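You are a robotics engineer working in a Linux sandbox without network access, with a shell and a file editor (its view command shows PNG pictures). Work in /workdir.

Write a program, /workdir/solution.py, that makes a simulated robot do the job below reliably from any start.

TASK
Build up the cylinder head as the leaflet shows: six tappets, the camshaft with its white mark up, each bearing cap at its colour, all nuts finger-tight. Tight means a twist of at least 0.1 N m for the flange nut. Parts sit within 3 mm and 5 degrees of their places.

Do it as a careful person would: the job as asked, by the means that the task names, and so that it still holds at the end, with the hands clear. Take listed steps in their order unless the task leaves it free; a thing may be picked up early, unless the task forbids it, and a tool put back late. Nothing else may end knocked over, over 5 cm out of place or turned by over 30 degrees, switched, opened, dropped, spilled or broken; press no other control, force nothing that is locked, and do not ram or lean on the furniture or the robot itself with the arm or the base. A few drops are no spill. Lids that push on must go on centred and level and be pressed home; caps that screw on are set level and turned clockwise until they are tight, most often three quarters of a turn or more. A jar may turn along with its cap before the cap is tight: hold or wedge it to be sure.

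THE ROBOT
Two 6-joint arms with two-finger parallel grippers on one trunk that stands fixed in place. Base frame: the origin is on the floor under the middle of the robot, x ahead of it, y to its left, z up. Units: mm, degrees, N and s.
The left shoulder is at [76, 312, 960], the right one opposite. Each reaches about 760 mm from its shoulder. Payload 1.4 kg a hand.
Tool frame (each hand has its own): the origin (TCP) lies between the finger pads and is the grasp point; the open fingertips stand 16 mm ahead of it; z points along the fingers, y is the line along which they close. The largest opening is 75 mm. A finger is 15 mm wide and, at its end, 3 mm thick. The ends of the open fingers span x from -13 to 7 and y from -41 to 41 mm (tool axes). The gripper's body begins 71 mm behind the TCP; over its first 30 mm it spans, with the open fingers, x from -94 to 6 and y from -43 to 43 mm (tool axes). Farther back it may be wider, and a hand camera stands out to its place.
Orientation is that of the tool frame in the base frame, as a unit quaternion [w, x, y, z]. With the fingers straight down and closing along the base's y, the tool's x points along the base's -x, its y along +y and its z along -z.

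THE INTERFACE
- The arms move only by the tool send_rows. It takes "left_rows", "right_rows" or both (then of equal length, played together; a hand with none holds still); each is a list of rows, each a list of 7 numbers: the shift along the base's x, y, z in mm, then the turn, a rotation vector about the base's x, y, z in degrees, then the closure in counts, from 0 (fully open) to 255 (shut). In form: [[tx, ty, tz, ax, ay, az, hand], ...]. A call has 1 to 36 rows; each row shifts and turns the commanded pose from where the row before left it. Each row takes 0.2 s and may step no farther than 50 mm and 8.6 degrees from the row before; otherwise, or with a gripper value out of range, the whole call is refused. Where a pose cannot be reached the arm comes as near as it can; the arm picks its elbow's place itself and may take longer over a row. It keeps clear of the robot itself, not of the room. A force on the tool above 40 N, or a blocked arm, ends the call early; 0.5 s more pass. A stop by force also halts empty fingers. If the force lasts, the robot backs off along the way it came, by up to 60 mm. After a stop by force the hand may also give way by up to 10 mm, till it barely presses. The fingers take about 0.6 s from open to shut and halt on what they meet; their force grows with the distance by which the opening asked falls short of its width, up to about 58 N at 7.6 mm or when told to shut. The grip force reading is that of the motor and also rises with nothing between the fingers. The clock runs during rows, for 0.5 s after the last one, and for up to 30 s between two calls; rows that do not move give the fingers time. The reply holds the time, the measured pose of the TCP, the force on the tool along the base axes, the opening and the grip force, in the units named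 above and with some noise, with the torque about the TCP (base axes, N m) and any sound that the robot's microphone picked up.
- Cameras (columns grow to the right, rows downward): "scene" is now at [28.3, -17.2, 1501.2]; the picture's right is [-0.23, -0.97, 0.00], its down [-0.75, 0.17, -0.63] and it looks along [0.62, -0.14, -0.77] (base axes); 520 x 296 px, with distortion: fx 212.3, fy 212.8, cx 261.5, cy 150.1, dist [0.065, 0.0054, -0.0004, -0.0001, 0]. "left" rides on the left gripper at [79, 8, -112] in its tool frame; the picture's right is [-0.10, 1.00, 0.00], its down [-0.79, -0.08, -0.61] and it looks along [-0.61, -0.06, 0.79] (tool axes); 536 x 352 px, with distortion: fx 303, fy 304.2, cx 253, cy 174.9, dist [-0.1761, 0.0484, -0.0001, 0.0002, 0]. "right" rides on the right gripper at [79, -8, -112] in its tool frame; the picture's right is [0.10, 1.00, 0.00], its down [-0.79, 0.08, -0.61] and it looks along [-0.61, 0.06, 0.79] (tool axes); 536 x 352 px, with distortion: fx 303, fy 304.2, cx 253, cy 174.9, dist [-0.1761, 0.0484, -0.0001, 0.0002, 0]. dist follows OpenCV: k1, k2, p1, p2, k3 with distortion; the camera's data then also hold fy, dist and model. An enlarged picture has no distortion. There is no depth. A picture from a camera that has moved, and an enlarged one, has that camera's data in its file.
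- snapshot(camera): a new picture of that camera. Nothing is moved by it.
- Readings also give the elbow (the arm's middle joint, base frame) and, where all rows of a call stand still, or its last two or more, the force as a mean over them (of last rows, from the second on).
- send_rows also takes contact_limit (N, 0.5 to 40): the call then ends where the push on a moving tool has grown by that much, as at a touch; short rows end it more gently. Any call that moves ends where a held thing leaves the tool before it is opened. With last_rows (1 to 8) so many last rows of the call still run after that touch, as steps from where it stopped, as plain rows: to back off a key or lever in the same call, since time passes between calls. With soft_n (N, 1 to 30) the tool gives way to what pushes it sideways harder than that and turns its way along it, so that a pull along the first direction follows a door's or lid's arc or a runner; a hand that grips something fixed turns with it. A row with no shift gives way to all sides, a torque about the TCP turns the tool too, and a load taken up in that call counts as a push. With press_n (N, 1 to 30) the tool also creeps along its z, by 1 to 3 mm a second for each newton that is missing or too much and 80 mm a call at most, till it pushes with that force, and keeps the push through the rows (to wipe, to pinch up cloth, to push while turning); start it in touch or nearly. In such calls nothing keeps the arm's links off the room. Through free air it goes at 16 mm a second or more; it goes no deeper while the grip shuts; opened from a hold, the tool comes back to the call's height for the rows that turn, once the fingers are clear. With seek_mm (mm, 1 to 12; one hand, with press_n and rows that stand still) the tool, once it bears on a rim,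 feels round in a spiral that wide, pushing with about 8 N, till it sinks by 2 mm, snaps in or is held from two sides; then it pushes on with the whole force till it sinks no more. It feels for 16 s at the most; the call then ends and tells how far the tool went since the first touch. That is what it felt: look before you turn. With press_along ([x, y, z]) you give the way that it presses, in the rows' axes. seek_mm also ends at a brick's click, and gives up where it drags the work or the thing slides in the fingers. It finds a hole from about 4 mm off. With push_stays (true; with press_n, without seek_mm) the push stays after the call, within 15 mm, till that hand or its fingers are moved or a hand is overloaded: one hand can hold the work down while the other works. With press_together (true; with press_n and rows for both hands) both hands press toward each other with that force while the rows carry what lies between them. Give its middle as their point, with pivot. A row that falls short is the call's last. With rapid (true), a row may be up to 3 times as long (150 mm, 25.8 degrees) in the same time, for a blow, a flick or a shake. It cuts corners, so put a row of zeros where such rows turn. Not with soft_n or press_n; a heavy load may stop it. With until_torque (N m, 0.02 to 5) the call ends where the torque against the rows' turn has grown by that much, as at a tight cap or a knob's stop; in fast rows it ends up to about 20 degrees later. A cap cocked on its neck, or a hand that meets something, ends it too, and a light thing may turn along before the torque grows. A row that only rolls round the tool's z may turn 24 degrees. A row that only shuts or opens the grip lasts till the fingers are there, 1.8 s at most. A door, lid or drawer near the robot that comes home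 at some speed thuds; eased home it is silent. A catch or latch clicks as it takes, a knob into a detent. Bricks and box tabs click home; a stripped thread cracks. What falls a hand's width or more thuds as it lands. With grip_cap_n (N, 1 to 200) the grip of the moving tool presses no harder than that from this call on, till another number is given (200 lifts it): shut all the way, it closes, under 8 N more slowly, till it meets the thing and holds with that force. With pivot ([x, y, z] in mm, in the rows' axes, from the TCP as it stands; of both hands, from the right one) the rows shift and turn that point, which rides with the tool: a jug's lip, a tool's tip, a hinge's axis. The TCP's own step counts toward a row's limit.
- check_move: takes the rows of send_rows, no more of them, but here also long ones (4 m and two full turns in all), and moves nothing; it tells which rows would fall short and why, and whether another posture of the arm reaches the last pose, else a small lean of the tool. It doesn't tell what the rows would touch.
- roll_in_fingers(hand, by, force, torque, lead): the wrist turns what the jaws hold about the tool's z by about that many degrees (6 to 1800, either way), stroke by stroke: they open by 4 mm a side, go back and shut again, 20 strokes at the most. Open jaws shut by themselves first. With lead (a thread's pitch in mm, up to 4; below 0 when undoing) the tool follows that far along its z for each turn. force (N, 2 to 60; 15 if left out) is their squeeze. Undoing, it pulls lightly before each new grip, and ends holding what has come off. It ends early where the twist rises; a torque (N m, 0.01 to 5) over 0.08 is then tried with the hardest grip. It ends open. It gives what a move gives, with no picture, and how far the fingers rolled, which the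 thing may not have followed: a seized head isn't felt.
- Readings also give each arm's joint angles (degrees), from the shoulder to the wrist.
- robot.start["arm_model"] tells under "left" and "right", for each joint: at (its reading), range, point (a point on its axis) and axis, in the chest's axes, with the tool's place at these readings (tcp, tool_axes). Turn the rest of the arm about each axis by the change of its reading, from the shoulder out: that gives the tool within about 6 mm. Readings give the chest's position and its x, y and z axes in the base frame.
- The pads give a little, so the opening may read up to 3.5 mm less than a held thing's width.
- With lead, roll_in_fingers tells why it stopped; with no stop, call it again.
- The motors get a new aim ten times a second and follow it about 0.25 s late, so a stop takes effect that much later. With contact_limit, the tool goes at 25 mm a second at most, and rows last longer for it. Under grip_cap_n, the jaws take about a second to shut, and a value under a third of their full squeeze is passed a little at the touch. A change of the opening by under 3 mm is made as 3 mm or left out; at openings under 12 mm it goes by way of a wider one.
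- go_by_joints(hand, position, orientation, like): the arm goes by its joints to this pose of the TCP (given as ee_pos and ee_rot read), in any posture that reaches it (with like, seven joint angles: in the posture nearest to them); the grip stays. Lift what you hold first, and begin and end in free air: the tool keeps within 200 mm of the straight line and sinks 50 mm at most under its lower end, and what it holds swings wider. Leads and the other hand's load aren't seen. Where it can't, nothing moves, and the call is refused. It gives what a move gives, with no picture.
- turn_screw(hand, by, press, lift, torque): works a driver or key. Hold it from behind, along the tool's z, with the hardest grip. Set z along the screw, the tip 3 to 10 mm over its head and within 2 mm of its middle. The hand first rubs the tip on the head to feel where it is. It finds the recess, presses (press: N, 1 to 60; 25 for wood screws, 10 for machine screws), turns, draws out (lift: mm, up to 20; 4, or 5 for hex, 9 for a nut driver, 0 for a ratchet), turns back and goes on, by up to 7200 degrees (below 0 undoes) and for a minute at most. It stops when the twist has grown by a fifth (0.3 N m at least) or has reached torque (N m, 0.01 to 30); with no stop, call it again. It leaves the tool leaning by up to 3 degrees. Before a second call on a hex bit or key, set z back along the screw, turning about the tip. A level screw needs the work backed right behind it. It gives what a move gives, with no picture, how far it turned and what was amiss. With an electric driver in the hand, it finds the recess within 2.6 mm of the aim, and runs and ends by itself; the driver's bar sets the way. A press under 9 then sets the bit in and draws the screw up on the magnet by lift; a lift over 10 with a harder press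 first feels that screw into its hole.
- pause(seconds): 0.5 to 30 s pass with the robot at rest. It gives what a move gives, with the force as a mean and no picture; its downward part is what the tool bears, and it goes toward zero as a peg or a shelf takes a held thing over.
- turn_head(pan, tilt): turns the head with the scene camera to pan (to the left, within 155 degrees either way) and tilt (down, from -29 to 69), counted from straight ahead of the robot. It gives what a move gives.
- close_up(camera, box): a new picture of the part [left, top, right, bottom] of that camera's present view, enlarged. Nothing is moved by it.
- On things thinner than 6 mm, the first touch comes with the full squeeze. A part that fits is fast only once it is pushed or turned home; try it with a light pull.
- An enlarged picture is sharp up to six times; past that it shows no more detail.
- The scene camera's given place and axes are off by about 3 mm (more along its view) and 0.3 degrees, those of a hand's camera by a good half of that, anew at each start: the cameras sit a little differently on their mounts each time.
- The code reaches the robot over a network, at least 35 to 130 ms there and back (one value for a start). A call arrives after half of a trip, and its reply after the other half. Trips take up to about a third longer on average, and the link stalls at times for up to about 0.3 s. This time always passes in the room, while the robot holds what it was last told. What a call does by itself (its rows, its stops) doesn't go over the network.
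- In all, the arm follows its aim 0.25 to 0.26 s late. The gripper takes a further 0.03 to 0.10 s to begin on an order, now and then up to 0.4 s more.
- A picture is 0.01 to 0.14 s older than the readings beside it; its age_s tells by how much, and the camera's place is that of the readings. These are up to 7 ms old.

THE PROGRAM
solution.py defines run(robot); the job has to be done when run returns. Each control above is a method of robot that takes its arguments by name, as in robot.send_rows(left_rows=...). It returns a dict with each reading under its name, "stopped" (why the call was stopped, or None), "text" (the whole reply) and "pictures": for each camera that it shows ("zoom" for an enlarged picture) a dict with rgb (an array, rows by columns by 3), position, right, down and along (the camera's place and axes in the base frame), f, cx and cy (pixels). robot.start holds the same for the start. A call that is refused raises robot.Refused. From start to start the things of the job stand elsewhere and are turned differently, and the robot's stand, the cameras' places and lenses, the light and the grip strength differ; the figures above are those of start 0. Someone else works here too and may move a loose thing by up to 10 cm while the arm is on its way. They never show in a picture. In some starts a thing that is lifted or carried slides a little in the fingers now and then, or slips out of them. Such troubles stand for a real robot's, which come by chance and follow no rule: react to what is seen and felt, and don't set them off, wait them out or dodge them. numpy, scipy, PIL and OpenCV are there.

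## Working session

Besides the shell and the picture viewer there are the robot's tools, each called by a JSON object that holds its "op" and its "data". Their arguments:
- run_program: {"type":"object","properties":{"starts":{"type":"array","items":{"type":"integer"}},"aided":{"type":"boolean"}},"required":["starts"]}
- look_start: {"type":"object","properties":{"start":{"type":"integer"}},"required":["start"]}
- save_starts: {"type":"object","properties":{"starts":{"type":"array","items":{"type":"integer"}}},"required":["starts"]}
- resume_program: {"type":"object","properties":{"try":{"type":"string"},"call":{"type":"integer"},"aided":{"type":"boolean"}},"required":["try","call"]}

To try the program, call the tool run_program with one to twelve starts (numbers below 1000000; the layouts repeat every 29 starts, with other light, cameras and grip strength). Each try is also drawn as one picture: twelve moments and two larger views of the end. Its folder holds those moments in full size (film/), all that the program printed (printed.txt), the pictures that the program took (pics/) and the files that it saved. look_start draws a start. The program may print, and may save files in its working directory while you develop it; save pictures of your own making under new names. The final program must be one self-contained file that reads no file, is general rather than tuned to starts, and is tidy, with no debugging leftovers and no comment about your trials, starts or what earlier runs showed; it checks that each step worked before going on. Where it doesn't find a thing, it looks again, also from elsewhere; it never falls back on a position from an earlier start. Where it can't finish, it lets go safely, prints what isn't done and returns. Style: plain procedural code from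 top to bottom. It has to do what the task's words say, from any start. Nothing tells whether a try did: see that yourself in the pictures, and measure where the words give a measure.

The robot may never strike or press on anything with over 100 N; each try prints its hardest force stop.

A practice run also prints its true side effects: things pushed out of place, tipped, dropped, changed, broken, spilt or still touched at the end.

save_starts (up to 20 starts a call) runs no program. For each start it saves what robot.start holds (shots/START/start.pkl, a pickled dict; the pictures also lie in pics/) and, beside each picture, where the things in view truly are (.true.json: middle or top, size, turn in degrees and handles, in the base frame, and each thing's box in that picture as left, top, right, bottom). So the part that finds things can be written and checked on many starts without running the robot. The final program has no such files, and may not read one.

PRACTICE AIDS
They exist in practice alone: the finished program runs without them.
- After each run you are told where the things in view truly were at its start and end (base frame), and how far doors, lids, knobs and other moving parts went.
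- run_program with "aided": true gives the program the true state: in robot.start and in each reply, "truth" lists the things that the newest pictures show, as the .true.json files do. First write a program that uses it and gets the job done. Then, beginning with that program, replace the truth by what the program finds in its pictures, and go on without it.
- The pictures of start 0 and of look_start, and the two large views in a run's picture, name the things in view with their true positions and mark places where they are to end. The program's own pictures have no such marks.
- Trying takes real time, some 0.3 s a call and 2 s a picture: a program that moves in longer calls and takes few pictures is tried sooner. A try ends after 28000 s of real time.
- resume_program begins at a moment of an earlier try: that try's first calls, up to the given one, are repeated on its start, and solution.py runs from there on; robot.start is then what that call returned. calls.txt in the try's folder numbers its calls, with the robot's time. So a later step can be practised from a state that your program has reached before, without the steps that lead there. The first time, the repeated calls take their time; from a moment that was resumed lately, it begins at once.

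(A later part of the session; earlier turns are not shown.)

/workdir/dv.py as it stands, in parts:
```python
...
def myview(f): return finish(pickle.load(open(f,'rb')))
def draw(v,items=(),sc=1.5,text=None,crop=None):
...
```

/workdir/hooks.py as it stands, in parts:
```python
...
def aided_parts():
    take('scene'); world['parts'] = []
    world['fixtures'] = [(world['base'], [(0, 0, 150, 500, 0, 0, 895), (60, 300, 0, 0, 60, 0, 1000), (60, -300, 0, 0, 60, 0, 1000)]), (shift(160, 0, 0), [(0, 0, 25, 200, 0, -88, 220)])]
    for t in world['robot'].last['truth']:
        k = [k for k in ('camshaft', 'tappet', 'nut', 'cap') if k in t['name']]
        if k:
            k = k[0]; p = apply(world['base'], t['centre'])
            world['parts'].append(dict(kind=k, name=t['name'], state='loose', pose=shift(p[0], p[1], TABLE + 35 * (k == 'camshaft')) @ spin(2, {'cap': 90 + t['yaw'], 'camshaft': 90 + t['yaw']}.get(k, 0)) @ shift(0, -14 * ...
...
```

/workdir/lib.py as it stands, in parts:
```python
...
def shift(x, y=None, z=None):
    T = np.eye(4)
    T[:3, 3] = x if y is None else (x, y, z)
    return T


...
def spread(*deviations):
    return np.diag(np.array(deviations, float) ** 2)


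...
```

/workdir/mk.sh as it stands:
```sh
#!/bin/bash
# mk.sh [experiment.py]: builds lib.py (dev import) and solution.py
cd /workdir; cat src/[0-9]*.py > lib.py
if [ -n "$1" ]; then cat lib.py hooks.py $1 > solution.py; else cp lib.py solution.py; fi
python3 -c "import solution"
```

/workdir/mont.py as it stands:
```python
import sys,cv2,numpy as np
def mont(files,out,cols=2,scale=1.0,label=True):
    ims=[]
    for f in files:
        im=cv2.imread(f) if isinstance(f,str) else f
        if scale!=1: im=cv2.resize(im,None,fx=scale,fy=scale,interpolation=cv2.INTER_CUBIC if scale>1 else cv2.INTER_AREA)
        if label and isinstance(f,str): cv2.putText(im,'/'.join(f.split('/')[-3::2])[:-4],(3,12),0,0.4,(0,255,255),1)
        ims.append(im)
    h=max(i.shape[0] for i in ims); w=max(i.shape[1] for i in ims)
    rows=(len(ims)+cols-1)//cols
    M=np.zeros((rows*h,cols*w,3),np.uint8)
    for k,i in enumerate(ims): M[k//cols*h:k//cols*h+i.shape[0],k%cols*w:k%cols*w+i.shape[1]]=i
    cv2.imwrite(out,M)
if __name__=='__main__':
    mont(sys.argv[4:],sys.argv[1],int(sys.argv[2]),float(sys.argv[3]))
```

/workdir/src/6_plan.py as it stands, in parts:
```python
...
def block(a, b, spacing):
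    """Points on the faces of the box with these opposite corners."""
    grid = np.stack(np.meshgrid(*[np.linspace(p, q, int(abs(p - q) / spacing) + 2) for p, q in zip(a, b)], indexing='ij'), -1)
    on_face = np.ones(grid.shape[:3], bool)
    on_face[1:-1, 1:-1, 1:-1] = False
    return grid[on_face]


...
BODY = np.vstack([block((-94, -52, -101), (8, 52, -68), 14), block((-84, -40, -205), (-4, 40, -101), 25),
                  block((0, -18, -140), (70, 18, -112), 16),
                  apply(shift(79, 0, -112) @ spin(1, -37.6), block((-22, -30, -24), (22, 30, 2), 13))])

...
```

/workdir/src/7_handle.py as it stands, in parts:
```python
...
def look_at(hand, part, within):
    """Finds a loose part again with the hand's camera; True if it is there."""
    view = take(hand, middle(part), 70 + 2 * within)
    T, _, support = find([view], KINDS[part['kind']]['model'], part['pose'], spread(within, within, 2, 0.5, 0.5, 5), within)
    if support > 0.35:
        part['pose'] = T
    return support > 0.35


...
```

```bash
cd /workdir && sed -n '/^17 /,$p' runs/015_start2/log.txt | cut -c1-250; cat > tmp/v.py <<'E'
from dv import *
import sys
run=glob.glob('runs/%s*'%sys.argv[1])[0]; ns=[int(a) for a in sys.argv[3:]]; cols=int(sys.argv[2])
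have=sorted(int(f[-8:-4]) for f in glob.glob(run+'/my/*.pkl'))
ns=[min(have,key=lambda k:abs(k-n)) for n in ns]
mont([draw(myview(run+'/my/%04d.pkl'%n),(),min(1.3,2.8/cols),n) for n in ns],'tmp/a.png',cols)
E
./py tmp/v.py 015 3 16 18 29
```

```text
17 send_rows {'left_rows': 4} t 18.5 ([581.5, 263.0, 766.4], [-5.2, -0.1, 1.8], [0.01, 0.09, 0.04], 47.5, 0.1) []
18 close_up {'camera': 'left', 'box': [178, 91, 331, 192]} t None 
[18] look_at True [108.11 264.87 -87.86   1.11  -0.22 -34.19]
19 send_rows {'left_rows': 5} t 20.1 ([585.1, 264.8, 769.2], [0.0, -0.2, -0.4], [0.01, 0.02, -0.03], 47.5, 0.0) []
20 send_rows {'left_rows': 3} t 21.4 ([584.9, 265.1, 768.9], [0.2, 0.3, -0.6], [-0.06, 0.02, 0.01], 47.5, 0.0) []
21 send_rows {'left_rows': 3} t 22.5 ([584.6, 265.1, 768.8], [-0.4, 0.9, -0.2], [0.0, -0.03, 0.04], 47.5, 0.0) []
22 send_rows {'left_rows': 3} t 23.7 ([584.7, 264.6, 768.7], [-0.6, 0.4, -0.2], [0.03, -0.04, 0.0], 47.5, 0.0) []
23 send_rows {'left_rows': 3} t 24.9 ([584.7, 265.5, 768.7], [-0.2, 0.8, 0.0], [0.0, 0.01, 0.04], 47.5, 0.0) []
24 send_rows {'left_rows': 3} t 26.1 ([584.7, 265.6, 768.7], [0.4, -0.8, 0.6], [0.01, 0.03, 0.08], 47.5, 0.0) []
25 send_rows {'left_rows': 3} t 27.2 ([584.6, 266.0, 768.6], [-1.6, -1.0, -1.4], [0.0, -0.05, 0.04], 47.5, 0.0) []
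26 send_rows {'left_rows': 3} t 28.4 ([584.6, 265.9, 768.6], [-1.2, -0.7, 0.4], [-0.02, 0.02, 0.06], 47.5, 0.0) []
[26] settle 2.06 [104.56 268.12 -61.53]
27 send_rows {'left_rows': 1, 'grip_cap_n': 40} t 30.0 ([584.8, 266.0, 768.7], [-2.5, 0.2, -0.2], [0.0, -0.05, 0.06], 24.8, 35.5) []
[27] set_fingers 24.8
28 send_rows {'left_rows': 3} t 31.2 ([586.8, 265.8, 795.3], [0.0, -0.2, -2.3], [0.03, -0.06, 0.05], 24.8, 36.1) []
29 close_up {'camera': 'left', 'box': [181, 87, 327, 183]} t None 
[29] pick [  14.97    0.26   21.67   -3.19 -134.53    2.85]
30 send_rows {'left_rows': 12} t 34.7 ([589.5, 267.1, 1042.9], [-6.2, -0.4, -2.1], [0.06, -0.05, 0.07], 24.8, 36.3) []
31 send_rows {'left_rows': 11} t 37.4 ([480.5, 107.5, 944.0], [-2.8, 0.4, 0.9], [0.01, -0.02, 0.05], 0.0, 31.7) ['heard: thud', 'stopped in row 8 (left hand): the held thing left the tool; the commanded pose is now the measured one']
```

View /workdir/tmp/a.png

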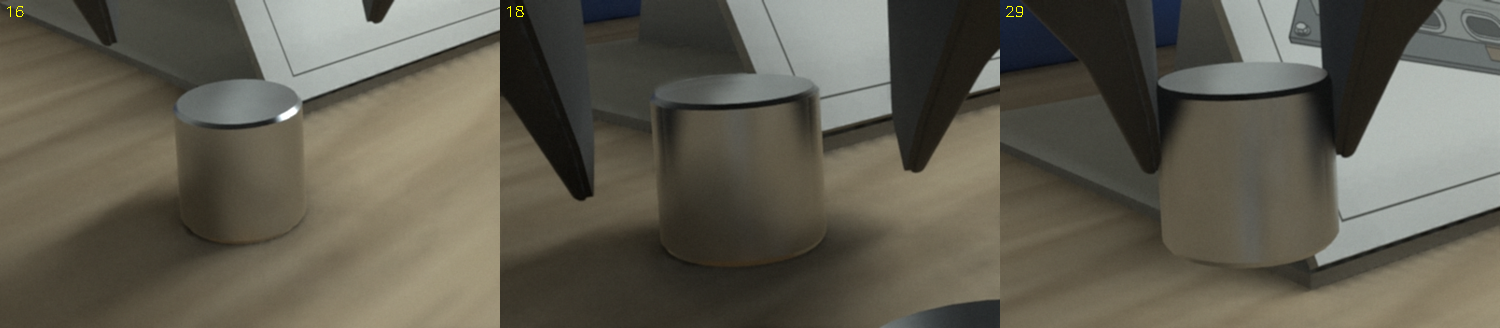

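```bash
cd /workdir && ls runs/015_start2/film; python3 mont.py tmp/a.png 2 1.4 $(ls runs/015_start2/film/*.png | tail -4); cat runs/015_start2/calls.txt | tail -3 | cut -c1-300
```

```text
00_0s.png
01_8s.png
02_8s.png
03_17s.png
04_17s.png
05_23s.png
06_23s.png
07_28s.png
08_28s.png
09_35s.png
10_35s.png
11_37s.png
29 31.3 s close_up
30 34.7 s send_rows
31 37.4 s send_rows
```

View /workdir/tmp/a.png

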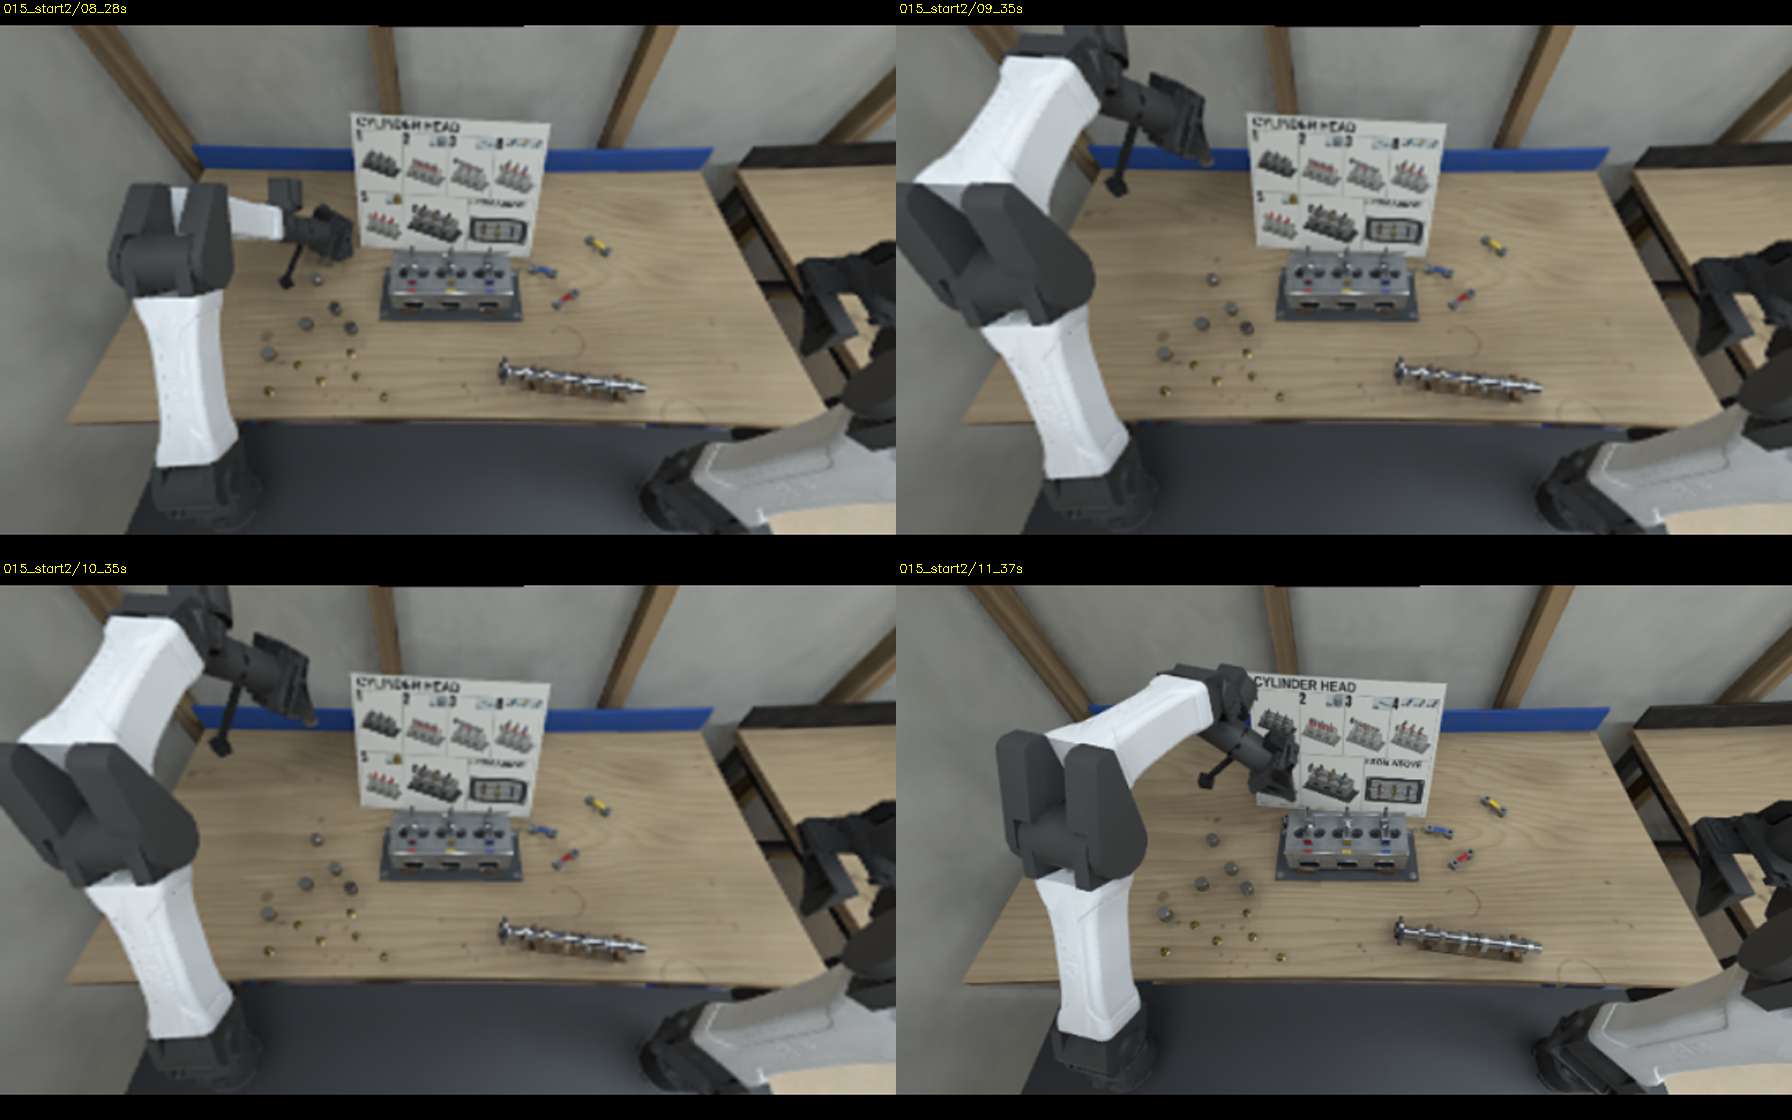

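```bash
cd /workdir
python3 - <<'E'
s=open('src/6_plan.py').read()
s=s.replace("block((0, -18, -140), (70, 18, -112), 16)","block((0, -12, -142), (75, 12, -120), 13)").replace("block((-22, -30, -24), (22, 30, 2), 13)","block((-15, -23, -26), (15, 23, 2), 12)")
open('src/6_plan.py','w').write(s)
s=open('src/7_handle.py').read()
s=s.replace("spread(within, within, 2, 0.5, 0.5, 5), within)","spread(within, within, 2, 0.5, 0.5, 0.01), within)")
open('src/7_handle.py','w').write(s)
s=open('hooks.py').read()
s=s.replace("(shift(160, 0, 0), [(0, 0, 25, 200, 0, -88, 220)])","(np.eye(4), [(200, 0, 25, 200, 0, -88, 200), (180, 0, 40, 200, 0, -88, 0)])")
open('hooks.py','w').write(s)
E
./mk.sh exp_g.py
```

```text
(no output)
```

{"op": "run_program", "data": {"starts": [2], "aided": true}}

```text
start 2: the program crashed; ended at 108 s after 93 calls; force stops 0; side effects: none; picture: runs/016_start2/film.png
truly, at the start (base frame, mm): bucket tappet middle [380.0, 216.0, 752.0], turned -10.0 degrees; bucket tappet middle [391.0, 313.0, 752.0], turned -40.0 degrees; bucket tappet middle [323.0, 373.0, 752.0], turned 35.0 degrees; bucket tappet middle [429.0, 257.0, 752.0], turned -99.0 degrees; bucket tappet middle [588.0, 260.0, 752.0], turned 17.0 degrees; bucket tappet middle [505.0, 313.0, 752.0], turned 106.0 degrees; camshaft middle [266.0, -230.0, 775.0], turned -97.0 degrees; red-marked bearing cap middle [459.0, -261.0, 749.0], turned -144.0 degrees; yellow-marked bearing cap middle [611.0, -363.0, 749.0], turned 130.0 degrees; blue-marked bearing cap middle [535.0, -219.0, 749.0], turned 164.0 degrees; flange nut middle [278.0, 191.0, 745.0], turned -119.0 degrees; flange nut middle [270.0, 261.0, 745.0], turned -46.0 degrees; flange nut middle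 [250.0, 357.0, 745.0], turned 82.0 degrees; flange nut middle [237.0, 129.0, 745.0], turned -69.0 degrees; flange nut middle [328.0, 210.0, 745.0], turned 6.0 degrees; flange nut middle [302.0, 312.0, 745.0], turned -121.0 degrees
truly, at the end (base frame, mm): bucket tappet middle [380.0, 216.0, 752.0], turned -10.0 degrees; bucket tappet middle [391.0, 313.0, 752.0], turned -40.0 degrees; bucket tappet middle [323.0, 373.0, 752.0], turned 35.0 degrees; bucket tappet middle [462.0, 301.0, 752.0], turned -94.0 degrees; bucket tappet middle [475.0, 100.0, 828.0], turned -41.0 degrees; camshaft middle [266.0, -230.0, 775.0], turned -97.0 degrees; red-marked bearing cap middle [459.0, -261.0, 749.0], turned -144.0 degrees; yellow-marked bearing cap middle [611.0, -363.0, 749.0], turned 130.0 degrees; blue-marked bearing cap middle [535.0, -219.0, 749.0], turned 164.0 degrees; flange nut middle [278.0, 191.0, 745.0], turned -119.0 degrees; flange nut middle [270.0, 261.0, 745.0], turned -46.0 degrees; flange nut middle [250.0, 357.0, 745.0], turned 82.0 degrees; flange nut middle [237.0, 129.0, 745.0], turned -69.0 degrees; flange nut middle [328.0, 210.0, 745.0], turned 6.0 degrees; flange nut middle [302.0, 312.0, 745.0], turned -121.0 degrees; leaflet middle [692.0, 9.0, 873.0], turned -94.0 degrees
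Traceback (most recent call last):
  File "solution.py", line 1070, in run
    pick(h, part, grip)
    ~~~~^^^^^^^^^^^^^^^
  File "solution.py", line 1045, in g
    world['tag'] = name; r = f(*a, **k); say(name, *show(r, *a)); return r
                             ~^^^^^^^^^
  File "solution.py", line 939, in pick
    raise Trouble('the %s is not where it was' % part['name'])
<run_path>.Trouble: the bucket tappet is not where it was
```

```bash
cd /workdir && cut -c1-150 runs/016_start2/say.txt | tail -n +6 | head -150; tail -2 runs/016_start2/printed.txt
```

```text
[13] === bore 100 lean 0 pick cost 1.0713977860817465 room [3.11]
[16] look_at True [108.82 261.1  -87.98   0.81   0.05 -30.  ]
[18] look_at True [107.2  264.76 -87.32   0.66   0.07 -30.  ]
[26] settle 1.69 [102.93 266.99 -61.1 ]
[27] set_fingers 24.8
[29] pick [  14.48   -0.22   21.78    0.75 -134.96   -0.5 ]
[32] look_at_work 0.52 [  1.94 100.89  40.47  -0.16   1.59 -89.4 ] [14.8  -0.1  22.39]
[35] look_at_work 0.5 [ -0.44 101.54  14.92   1.97   1.33 -89.95] [15.38 -0.06 22.33]
[44] settle 2.91 [  1.65 100.85   3.92   2.23  -1.86 -92.83]
[45] look_at_work 0.51 [  1.83 101.9    3.55   2.28  -1.59 -92.77] [15.65 -0.04 21.89]
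[53] settle 3.61 [  1.58 101.21   4.14   2.66  -2.31 -93.94]
[54] look_at_work 0.47 [  1.83 101.62   4.07   2.46  -2.28 -93.91] [15.67  0.04 21.8 ]
[62] settle 3.78 [  1.95 101.14   4.41   2.82  -2.86 -94.72]
[63] look_at_work 0.44 [  2.01 101.41   4.43   2.93  -2.93 -94.71] [15.72  0.06 21.73]
[71] settle 4.56 [  1.92 101.55   5.14   3.14  -3.22 -95.24]
[72] look_at_work 0.49 [  2.27 101.91   4.96   3.39  -3.51 -95.22] [15.76  0.42 21.62]
[80] settle 4.69 [  1.14 101.68   1.91   3.51  -3.61 -96.44]
[81] look_at_work 0.47 [  0.37 102.53   1.59   3.83  -3.61 -96.42] [16.2  -0.1  21.16]
[82] land [ -0.05 102.57  -1.17   3.6   -3.31 -96.37] [-0.05  1.79 -0.19  0.05 -0.26 -0.14]
[83] look_at_work 0.36 [ -0.06 102.2   -1.2    3.59  -3.35 -96.37] [15.96 -0.07 21.44]
[84] work_in [ -0.52 102.2   -9.28  -0.1    0.95 -89.78] [ 0.11  0.99  0.61 -0.52  0.11 -0.03]
[85] look_at_work 0.44 [ -0.16 102.29  -9.17   0.13   1.07 -89.75] [15.94 -0.2  21.58]
[90] === bore 60 lean 0 pick cost 1.1707703437475776 room [2.64]
[93] look_at False [-51.57 256.66 -88.     0.     0.     0.  ]
    raise Trouble('the %s is not where it was' % part['name'])
<run_path>.Trouble: the bucket tappet is not where it was
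```

```bash
cd /workdir; ls; wc -l src/*.py hooks.py dv.py
```

```text
ba0.py
ba1.py
ba2.py
ba3.py
base.py
dev.py
devlib.py
dv.py
exp_a.py
exp_b.py
exp_c.py
exp_d.py
exp_e.py
exp_f.py
exp_g.py
fric.py
geo.py
hooks.py
ik.py
kin.py
lib.py
mk.sh
mont.py
pics
plot.py
py
runs
shots
solution.py
src
start0
summ.py
tmp
  187 src/1_kin.py
  160 src/2_move.py
  201 src/3_see.py
  111 src/4_models.py
   81 src/5_survey.py
  146 src/6_plan.py
  107 src/7_handle.py
   66 hooks.py
   48 dv.py
 1107 total
```

```bash
cd /workdir; cat src/1_kin.py src/2_move.py
```

```text
"""Builds up the cylinder head: six tappets, the camshaft, three bearing caps, six nuts.

Places are given in the head's frame: origin in the middle of its deck, z up, y toward
the red bearing. A pose is a 4x4 matrix. Units are mm and degrees.
"""
import itertools

import cv2
import numpy as np
from scipy.spatial.transform import Rotation

HANDS = {'left': 1, 'right': -1}
TABLE = -88.0
LOW = np.array([-148, -88, 22, -88, 2, -118.0])
HIGH = np.array([173, 118, 175, 88, 178, 118.0])
OPEN = 75.0

world = {}
arms = {hand: {} for hand in HANDS}


class Trouble(Exception):
    """A step did not work out."""


# ---------------------------------------------------------------- poses

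def shift(x, y=None, z=None):
    T = np.eye(4)
    T[:3, 3] = x if y is None else (x, y, z)
    return T


def spin(axis, degrees):
    """Turn about a coordinate axis; an array of angles gives an array of poses."""
    a = np.radians(degrees)
    i, j = (axis + 1) % 3, (axis + 2) % 3
    T = np.zeros(np.shape(a) + (4, 4))
    T[..., axis, axis] = T[..., 3, 3] = 1
    T[..., i, i] = T[..., j, j] = np.cos(a)
    T[..., j, i] = np.sin(a)
    T[..., i, j] = -np.sin(a)
    return T


def pose(six):
    """Pose from a shift and a rotation vector."""
    T = shift(six[:3])
    T[:3, :3] = cv2.Rodrigues(np.radians(np.array(six[3:], float)))[0]
    return T


def six(T):
    """Shift and rotation vector of a pose."""
    return np.r_[T[:3, 3], Rotation.from_matrix(T[:3, :3]).as_rotvec(degrees=True)]


def step_between(A, B):
    """Shift and turn from pose A to pose B, along the outer frame's axes."""
    return np.r_[B[:3, 3] - A[:3, 3], six(B @ inv(A))[3:]]


def inv(T):
    return np.linalg.inv(T)


def apply(T, points):
    return np.asarray(points, float) @ np.swapaxes(T[..., :3, :3], -1, -2) + (
        T[..., None, :3, 3] if np.ndim(points) > 1 else T[..., :3, 3])


def heading(T):
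    return np.degrees(np.arctan2(T[1, 0], T[0, 0]))


def wrap(degrees, period=360):
    return (degrees + period / 2) % period - period / 2


def reach(azimuth, tilt):
    """Tool orientation: fingers down, then tilted toward the azimuth; they close level."""
    return spin(2, azimuth) @ spin(1, 180 - np.asarray(tilt, float))


# ---------------------------------------------------------------- kinematics

def frames(hand, q):
    """Poses of the six joints and the tool in the base frame."""
    s, q = HANDS[hand], np.asarray(q, float)
    chain = (((60, 300 * s, 960), 2, -s * q[..., 0]), ((20, 0, 0), 1, q[..., 1]),
             ((0, 0, 264), 1, q[..., 2]), ((-60, 0, 245), 1, q[..., 3]),
             ((0, 0, 74), 0, s * (90 - q[..., 4])), ((0, 0, 35.3), 2, -s * q[..., 5]))
    T, out = np.eye(4), []
    for offset, axis, angle in chain:
        T = T @ shift(offset) @ spin(axis, angle)
        out.append(T)
    return np.stack(out + [T @ shift(44, 0, 131)], -3)


def forward(hand, q):
    return frames(hand, q)[..., 6, :, :]


def inverse(hand, T):
    """Joint angles for tool poses in the base frame; NaN where the arm is too short."""
    s = HANDS[hand]
    wrist = apply(T, (-44, 0, -166.3)) - (60, 300 * s, 960)
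    yaw = np.degrees(np.arctan2(wrist[..., 1], wrist[..., 0]))
    M = spin(2, -yaw) @ T
    pitch = np.arctan2(M[..., 0, 2], M[..., 2, 2]) % (2 * np.pi)
    r = np.hypot(wrist[..., 0], wrist[..., 1]) - 20 - 74 * np.sin(pitch)
    z = wrist[..., 2] - 74 * np.cos(pitch)
    upper, fore, crank = 264, np.hypot(60, 245), np.arctan2(60, 245)
    with np.errstate(invalid='ignore'):
        bend = np.arccos((r * r + z * z - upper ** 2 - fore ** 2) / (2 * upper * fore))
    shoulder = np.arctan2(r, z) - np.arctan2(fore * np.sin(bend), upper + fore * np.cos(bend))
    return np.degrees(np.stack([
        -s * np.radians(yaw), shoulder, bend + crank, pitch - shoulder - bend - crank,
        np.pi / 2 + s * np.arcsin(np.clip(M[..., 1, 2], -1, 1)),
        -s * np.arctan2(M[..., 1, 0], M[..., 1, 1])], -1))


def joint_axes(hand, F):
    s = HANDS[hand]
    return np.stack([sign * F[..., j, :3, axis] for j, (axis, sign) in
                     enumerate(((2, -s), (1, 1), (1, 1), (1, 1), (0, -s), (2, -s)))], -2)


def jacobian(hand, q, point=(0, 0, 0)):
    """Shift of a point of the tool, and the tool's turn, per degree of each joint."""
    F = frames(hand, q)
    axes = joint_axes(hand, F)
    return np.vstack([np.radians(np.cross(axes, apply(F[6], point) - F[:6, :3, 3]).T), axes.T])


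def gravity_torques(hand, q, load):
    """Rough torque (N m) of the arm's weight and a load (kg) on each joint."""
    F = frames(hand, q)
    at = F[..., :3, 3]
    masses = (((at[..., 1, :] + at[..., 2, :]) / 2, 1.2, 1), ((at[..., 2, :] + at[..., 3, :]) / 2, 1.0, 2),
              (at[..., 4, :], 0.5, 3), (apply(F[..., 6, :, :], (-40, 0, -110)), 1.0, 5), (at[..., 6, :], load, 5))
    moment = sum(np.cross(centre[..., None, :] - at[..., :6, :], (0, 0, -0.00981 * kg))
                 * (np.arange(6) <= last)[:, None] for centre, kg, last in masses)
    return (moment * joint_axes(hand, F)).sum(-1)


# ---------------------------------------------------------------- where the hand truly is
# The motors' readings are off. Each arm has a vector of errors, which every sight of
# the head refines: joint offsets, joint give per N m, the base's place, the camera's
# mount, and small joint offsets that hold only near the present posture.

ERROR_MEAN = np.r_[np.zeros(6), 0, 0.1, 0.16, 0.5, 0.5, 0.5, np.zeros(18)]
ERROR_SPREAD = np.r_[[2.0] * 6, 0.01, 0.05, 0.08, 0.25, 0.3, 0.3, [4] * 3, [0.4] * 3,
                     [0.4] * 3, [0.25] * 3, 0.06, 0.06, 0.08, 0.1, 0.1, 0.1]
LOCAL = slice(24, 30)


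def joint_errors(hand, q, errors):
    return errors[:6] + errors[LOCAL] + errors[6:12] * gravity_torques(hand, q, arms[hand]['load'])


def base_pose(errors):
    return world['base'] @ shift(0, 0, 960) @ pose(errors[12:18]) @ shift(0, 0, -960)


def tool_pose(hand, q=None, errors=None):
    """True pose of the tool for these motor angles (the present ones if left out)."""
    q = arms[hand]['q'] if q is None else q
    errors = arms[hand]['errors'] if errors is None else errors
    return base_pose(errors) @ forward(hand, q + joint_errors(hand, q, errors))


def camera_pose(hand, errors=None):
    errors = arms[hand]['errors'] if errors is None else errors
    return tool_pose(hand, None, errors) @ pose(errors[18:24]) @ arms[hand]['mount']


def joints_for(hand, T):
    """Motor angles that truly bring the tool to the pose (or poses) T."""
    errors = arms[hand]['errors']
    q = inverse(hand, inv(base_pose(errors)) @ T)
    return q - joint_errors(hand, q - joint_errors(hand, q, errors), errors)


def joint_room(q):
    """Degrees to the nearest joint limit; negative where there is no such posture."""
    return np.nan_to_num(np.minimum(q - LOW, HIGH - q).min(-1), nan=-99)


# ---------------------------------------------------------------- moving
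# Each joint is a spring that sticks until its command leads it by a degree or so. All
# moves are therefore made in joint angles, with that lead added, and only then turned
# into rows. The smallest steps are made by short kicks.

STIFFNESS = np.array([1.4, 1.4, 1.4, 0.175, 0.175, 0.175])
LEAD = np.array([0.3, 1.45, 0.6, 0.7, 0.65, 0.5])
KICK = np.array([0.75, 2.2, 1.2, 1.1, 1.2, 0.8])
BACKLASH = np.array([0.15, 0, 0, 0, 0.12, 0.1])


def read_pose(reply, hand):
    T = shift(reply[hand + '_ee_pos'])
    T[:3, :3] = Rotation.from_quat(np.roll(reply[hand + '_ee_rot'], -1)).as_matrix()
    return T


def note(reply):
    """Takes in a reply's readings. The tool's pose refines the coarser joint angles."""
    for hand, arm in arms.items():
        if hand + '_ee_pos' not in reply:
            continue
        q = np.delete(reply[hand + '_joint angles'], 2)
        weight = np.array([1 / 0.08] * 3 + [1 / 0.06] * 3)
        A = np.vstack([jacobian(hand, q) * weight[:, None], np.eye(6) / 0.03])
        miss = step_between(forward(hand, q), read_pose(reply, hand)) * weight
        q = q + np.linalg.lstsq(A, np.r_[miss, np.zeros(6)], rcond=None)[0]
        q = np.clip(arm.get('q', q), q - BACKLASH, q + BACKLASH)
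        keep = np.ones(30)
        keep[LOCAL] = np.exp(-np.abs(q - arm.get('q', q)).sum() / 12)
        arm['errors'] = arm['errors'] * keep
        arm['doubt'] = arm['doubt'] * np.outer(keep, keep) + np.diag((1 - keep ** 2) * ERROR_SPREAD ** 2)
        arm.update(q=q, gap=reply[hand + '_finger_gap'], force=np.array(reply[hand + '_wrist_force']))
    return reply


def rows_for(hand, start, commands):
    """Rows that take the commanded posture through (joint angles, opening) pairs."""
    rows = []
    for q, gap in commands:
        probe = forward(hand, np.linspace(start, q, 6))
        steps = np.array([step_between(a, b) for a, b in zip(probe, probe[1:])])
        longest = 5 * max(np.linalg.norm(steps[:, :3], axis=1).max() / 45, np.linalg.norm(steps[:, 3:], axis=1).max() / 8)
        poses = forward(hand, np.linspace(start, q, int(longest) + 2))
        closure = int(round(np.clip(255 * (1 - gap / OPEN), 0, 255)))
        rows += [[*map(float, step_between(a, b)), closure] for a, b in zip(poses, poses[1:])]
        start = q
    return rows


def send(hand, commands, **options):
    arm = arms[hand]
    rows = rows_for(hand, arm['aim'], commands)
    arm['aim'], arm['asked'] = commands[-1]
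    for first in range(0, len(rows), 36):
        reply = note(world['robot'].send_rows(**{hand + '_rows': rows[first:first + 36]}, **options))
        if reply['stopped'] or 'out of reach' in reply['text']:
            arm['aim'] = arm['q']
            raise Trouble('the %s arm was stopped: %s' % (hand, reply['stopped'] or 'out of reach'))
    return reply


def lead_for(hand, q, force, point):
    """The lead with which the joints exert a force (N) at a point of the tool."""
    return np.degrees(jacobian(hand, q, point)[:3].T @ force) / 1000 / STIFFNESS


def resting(hand, q):
    """The command that holds a posture with no joint about to slip."""
    arm = arms[hand]
    return q + arm['lead'].mean(0) + lead_for(hand, q, (0, 0, 9.81 * arm['load']), arm['load_at'])


def follow(hand, path, gap=None, free=True, rest=1, push=0):
    """Follows a path of motor angles; in free air it also learns each joint's lead."""
    arm = arms[hand]
    if (joint_room(np.array(path)) < 1).any():
        raise Trouble('the %s arm cannot reach that far' % hand)
    ways = np.diff([arm['q']] + list(path), axis=0)
    commands = [resting(hand, q) + np.clip(way / 0.05, -1, 1) * (arm['lead'][1] - arm['lead'][0]) / 2 + push
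                for q, way in zip(path, ways)]
    send(hand, [(q, arm['asked'] if gap is None else gap) for q in commands + commands[-1:] * rest])
    for j in np.flatnonzero(np.abs(ways[-3:].sum(0)) > 1.5) if free else ():
        arm['lead'][int(ways[-1, j] > 0), j] += np.clip(0.3 * (path[-1][j] - arm['q'][j]), -0.25, 0.25)
    usual = np.array([-LEAD, LEAD])
    arm['lead'] = np.clip(arm['lead'], usual - 0.9 * LEAD, usual + 0.9 * LEAD)


def straight(start, end, stride):
    """Poses along the straight way to `end`, at most `stride` mm apart."""
    step = step_between(start, end)
    n = int(max(np.linalg.norm(step[:3]), 6 * np.linalg.norm(step[3:])) / stride) + 1
    return np.array([shift(start[:3, 3]) @ pose(step * k / n) @ shift(-start[:3, 3]) @ start for k in range(1, n + 1)])


def line(hand, T, stride=20, **options):
    """Moves the tool along a straight line to the pose T."""
    follow(hand, list(joints_for(hand, straight(tool_pose(hand), T, stride))), **options)


def nudge(hand, change):
    """Turns the joints by small angles: the smallest by a kick, whose size is learned."""
    arm = arms[hand]
    q, way, side = arm['q'], np.sign(change), (change > 0).astype(int)
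    kicked = (change != 0) & (np.abs(change) < 0.7)
    centre = resting(hand, q + change * ~kicked)
    held = centre + ~kicked * way * (arm['lead'][1] - arm['lead'][0]) / 2
    kick = kicked * way * (arm['kick'][side, range(6)] + np.abs(change) / 0.42)
    commands = [held + kick, held] + [held, held] * bool((change * ~kicked).any()) + [centre]
    send(hand, [(command, arm['asked']) for command in commands])
    for j in np.flatnonzero(kicked):
        short = way[j] * (q + change - arm['q'])[j]
        arm['kick'][side[j], j] = np.clip(arm['kick'][side[j], j] + 0.8 * short, 0.4 * KICK[j], 2 * KICK[j])


def miss_at(hand, T, point, glide):
    """What a point of the tool lacks to its place in pose T, and how the joints mend that.

    With `glide`, the height apart, it is what would be lacking after the shoulder alone
    had brought the point down."""
    miss = step_between(tool_pose(hand) @ shift(point), T @ shift(point))
    J = np.kron(np.eye(2), world['base'][:3, :3]) @ jacobian(hand, arms[hand]['q'], point)
    slide = np.eye(6) - glide * np.outer(J[:, 1] / J[2, 1] * (1, 1, 0, 1, 1, 1), (0, 0, 1, 0, 0, 0))
    return slide @ miss, slide @ J


def settle(hand, T, slack, point=(0, 0, 0), hover=0, tries=8):
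    """Nudges as few joints as will do till the tool is at pose T, or hovers that high over it.

    `slack` is what is allowed along each axis and about each. Returns the miss in slacks."""
    jitter = np.array([0.25, 0.3, 0.5, 0.08, 0.08, 0.08])
    slack = np.array(slack, float)
    for attempt in range(tries + 1):
        miss, J = miss_at(hand, T, point, hover > 0)
        miss, J = (miss + (0, 0, hover, 0, 0, 0)) / slack, J / slack[:, None]
        if np.linalg.norm(miss) < 1 or attempt == tries:
            return np.linalg.norm(miss)
        options = []
        for used in np.array(list(itertools.product((False, True), repeat=6)))[1:]:
            change = np.zeros(6)
            change[used] = np.linalg.lstsq(J[:, used], miss, rcond=None)[0]
            cost = ((J @ change - miss) ** 2).sum() + ((J * used * (jitter + 0.05 * np.abs(change))) ** 2).sum()
            options.append((cost, change))
        nudge(hand, min(options, key=lambda option: option[0])[1])


def go_by_joints(hand, q):
    """A move after which the commanded posture is known exactly."""
    T = forward(hand, q)
    note(world['robot'].go_by_joints(hand=hand, position=T[:3, 3].tolist(), like=np.insert(q, 2, 0).tolist(),
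                                     orientation=np.roll(Rotation.from_matrix(T[:3, :3]).as_quat(), 1).tolist()))
    arms[hand]['aim'] = q


def set_fingers(hand, gap, force=None):
    options = {} if force is None else {'grip_cap_n': force}
    send(hand, [(arms[hand]['aim'], gap)], **options)
    return arms[hand]['gap']
```

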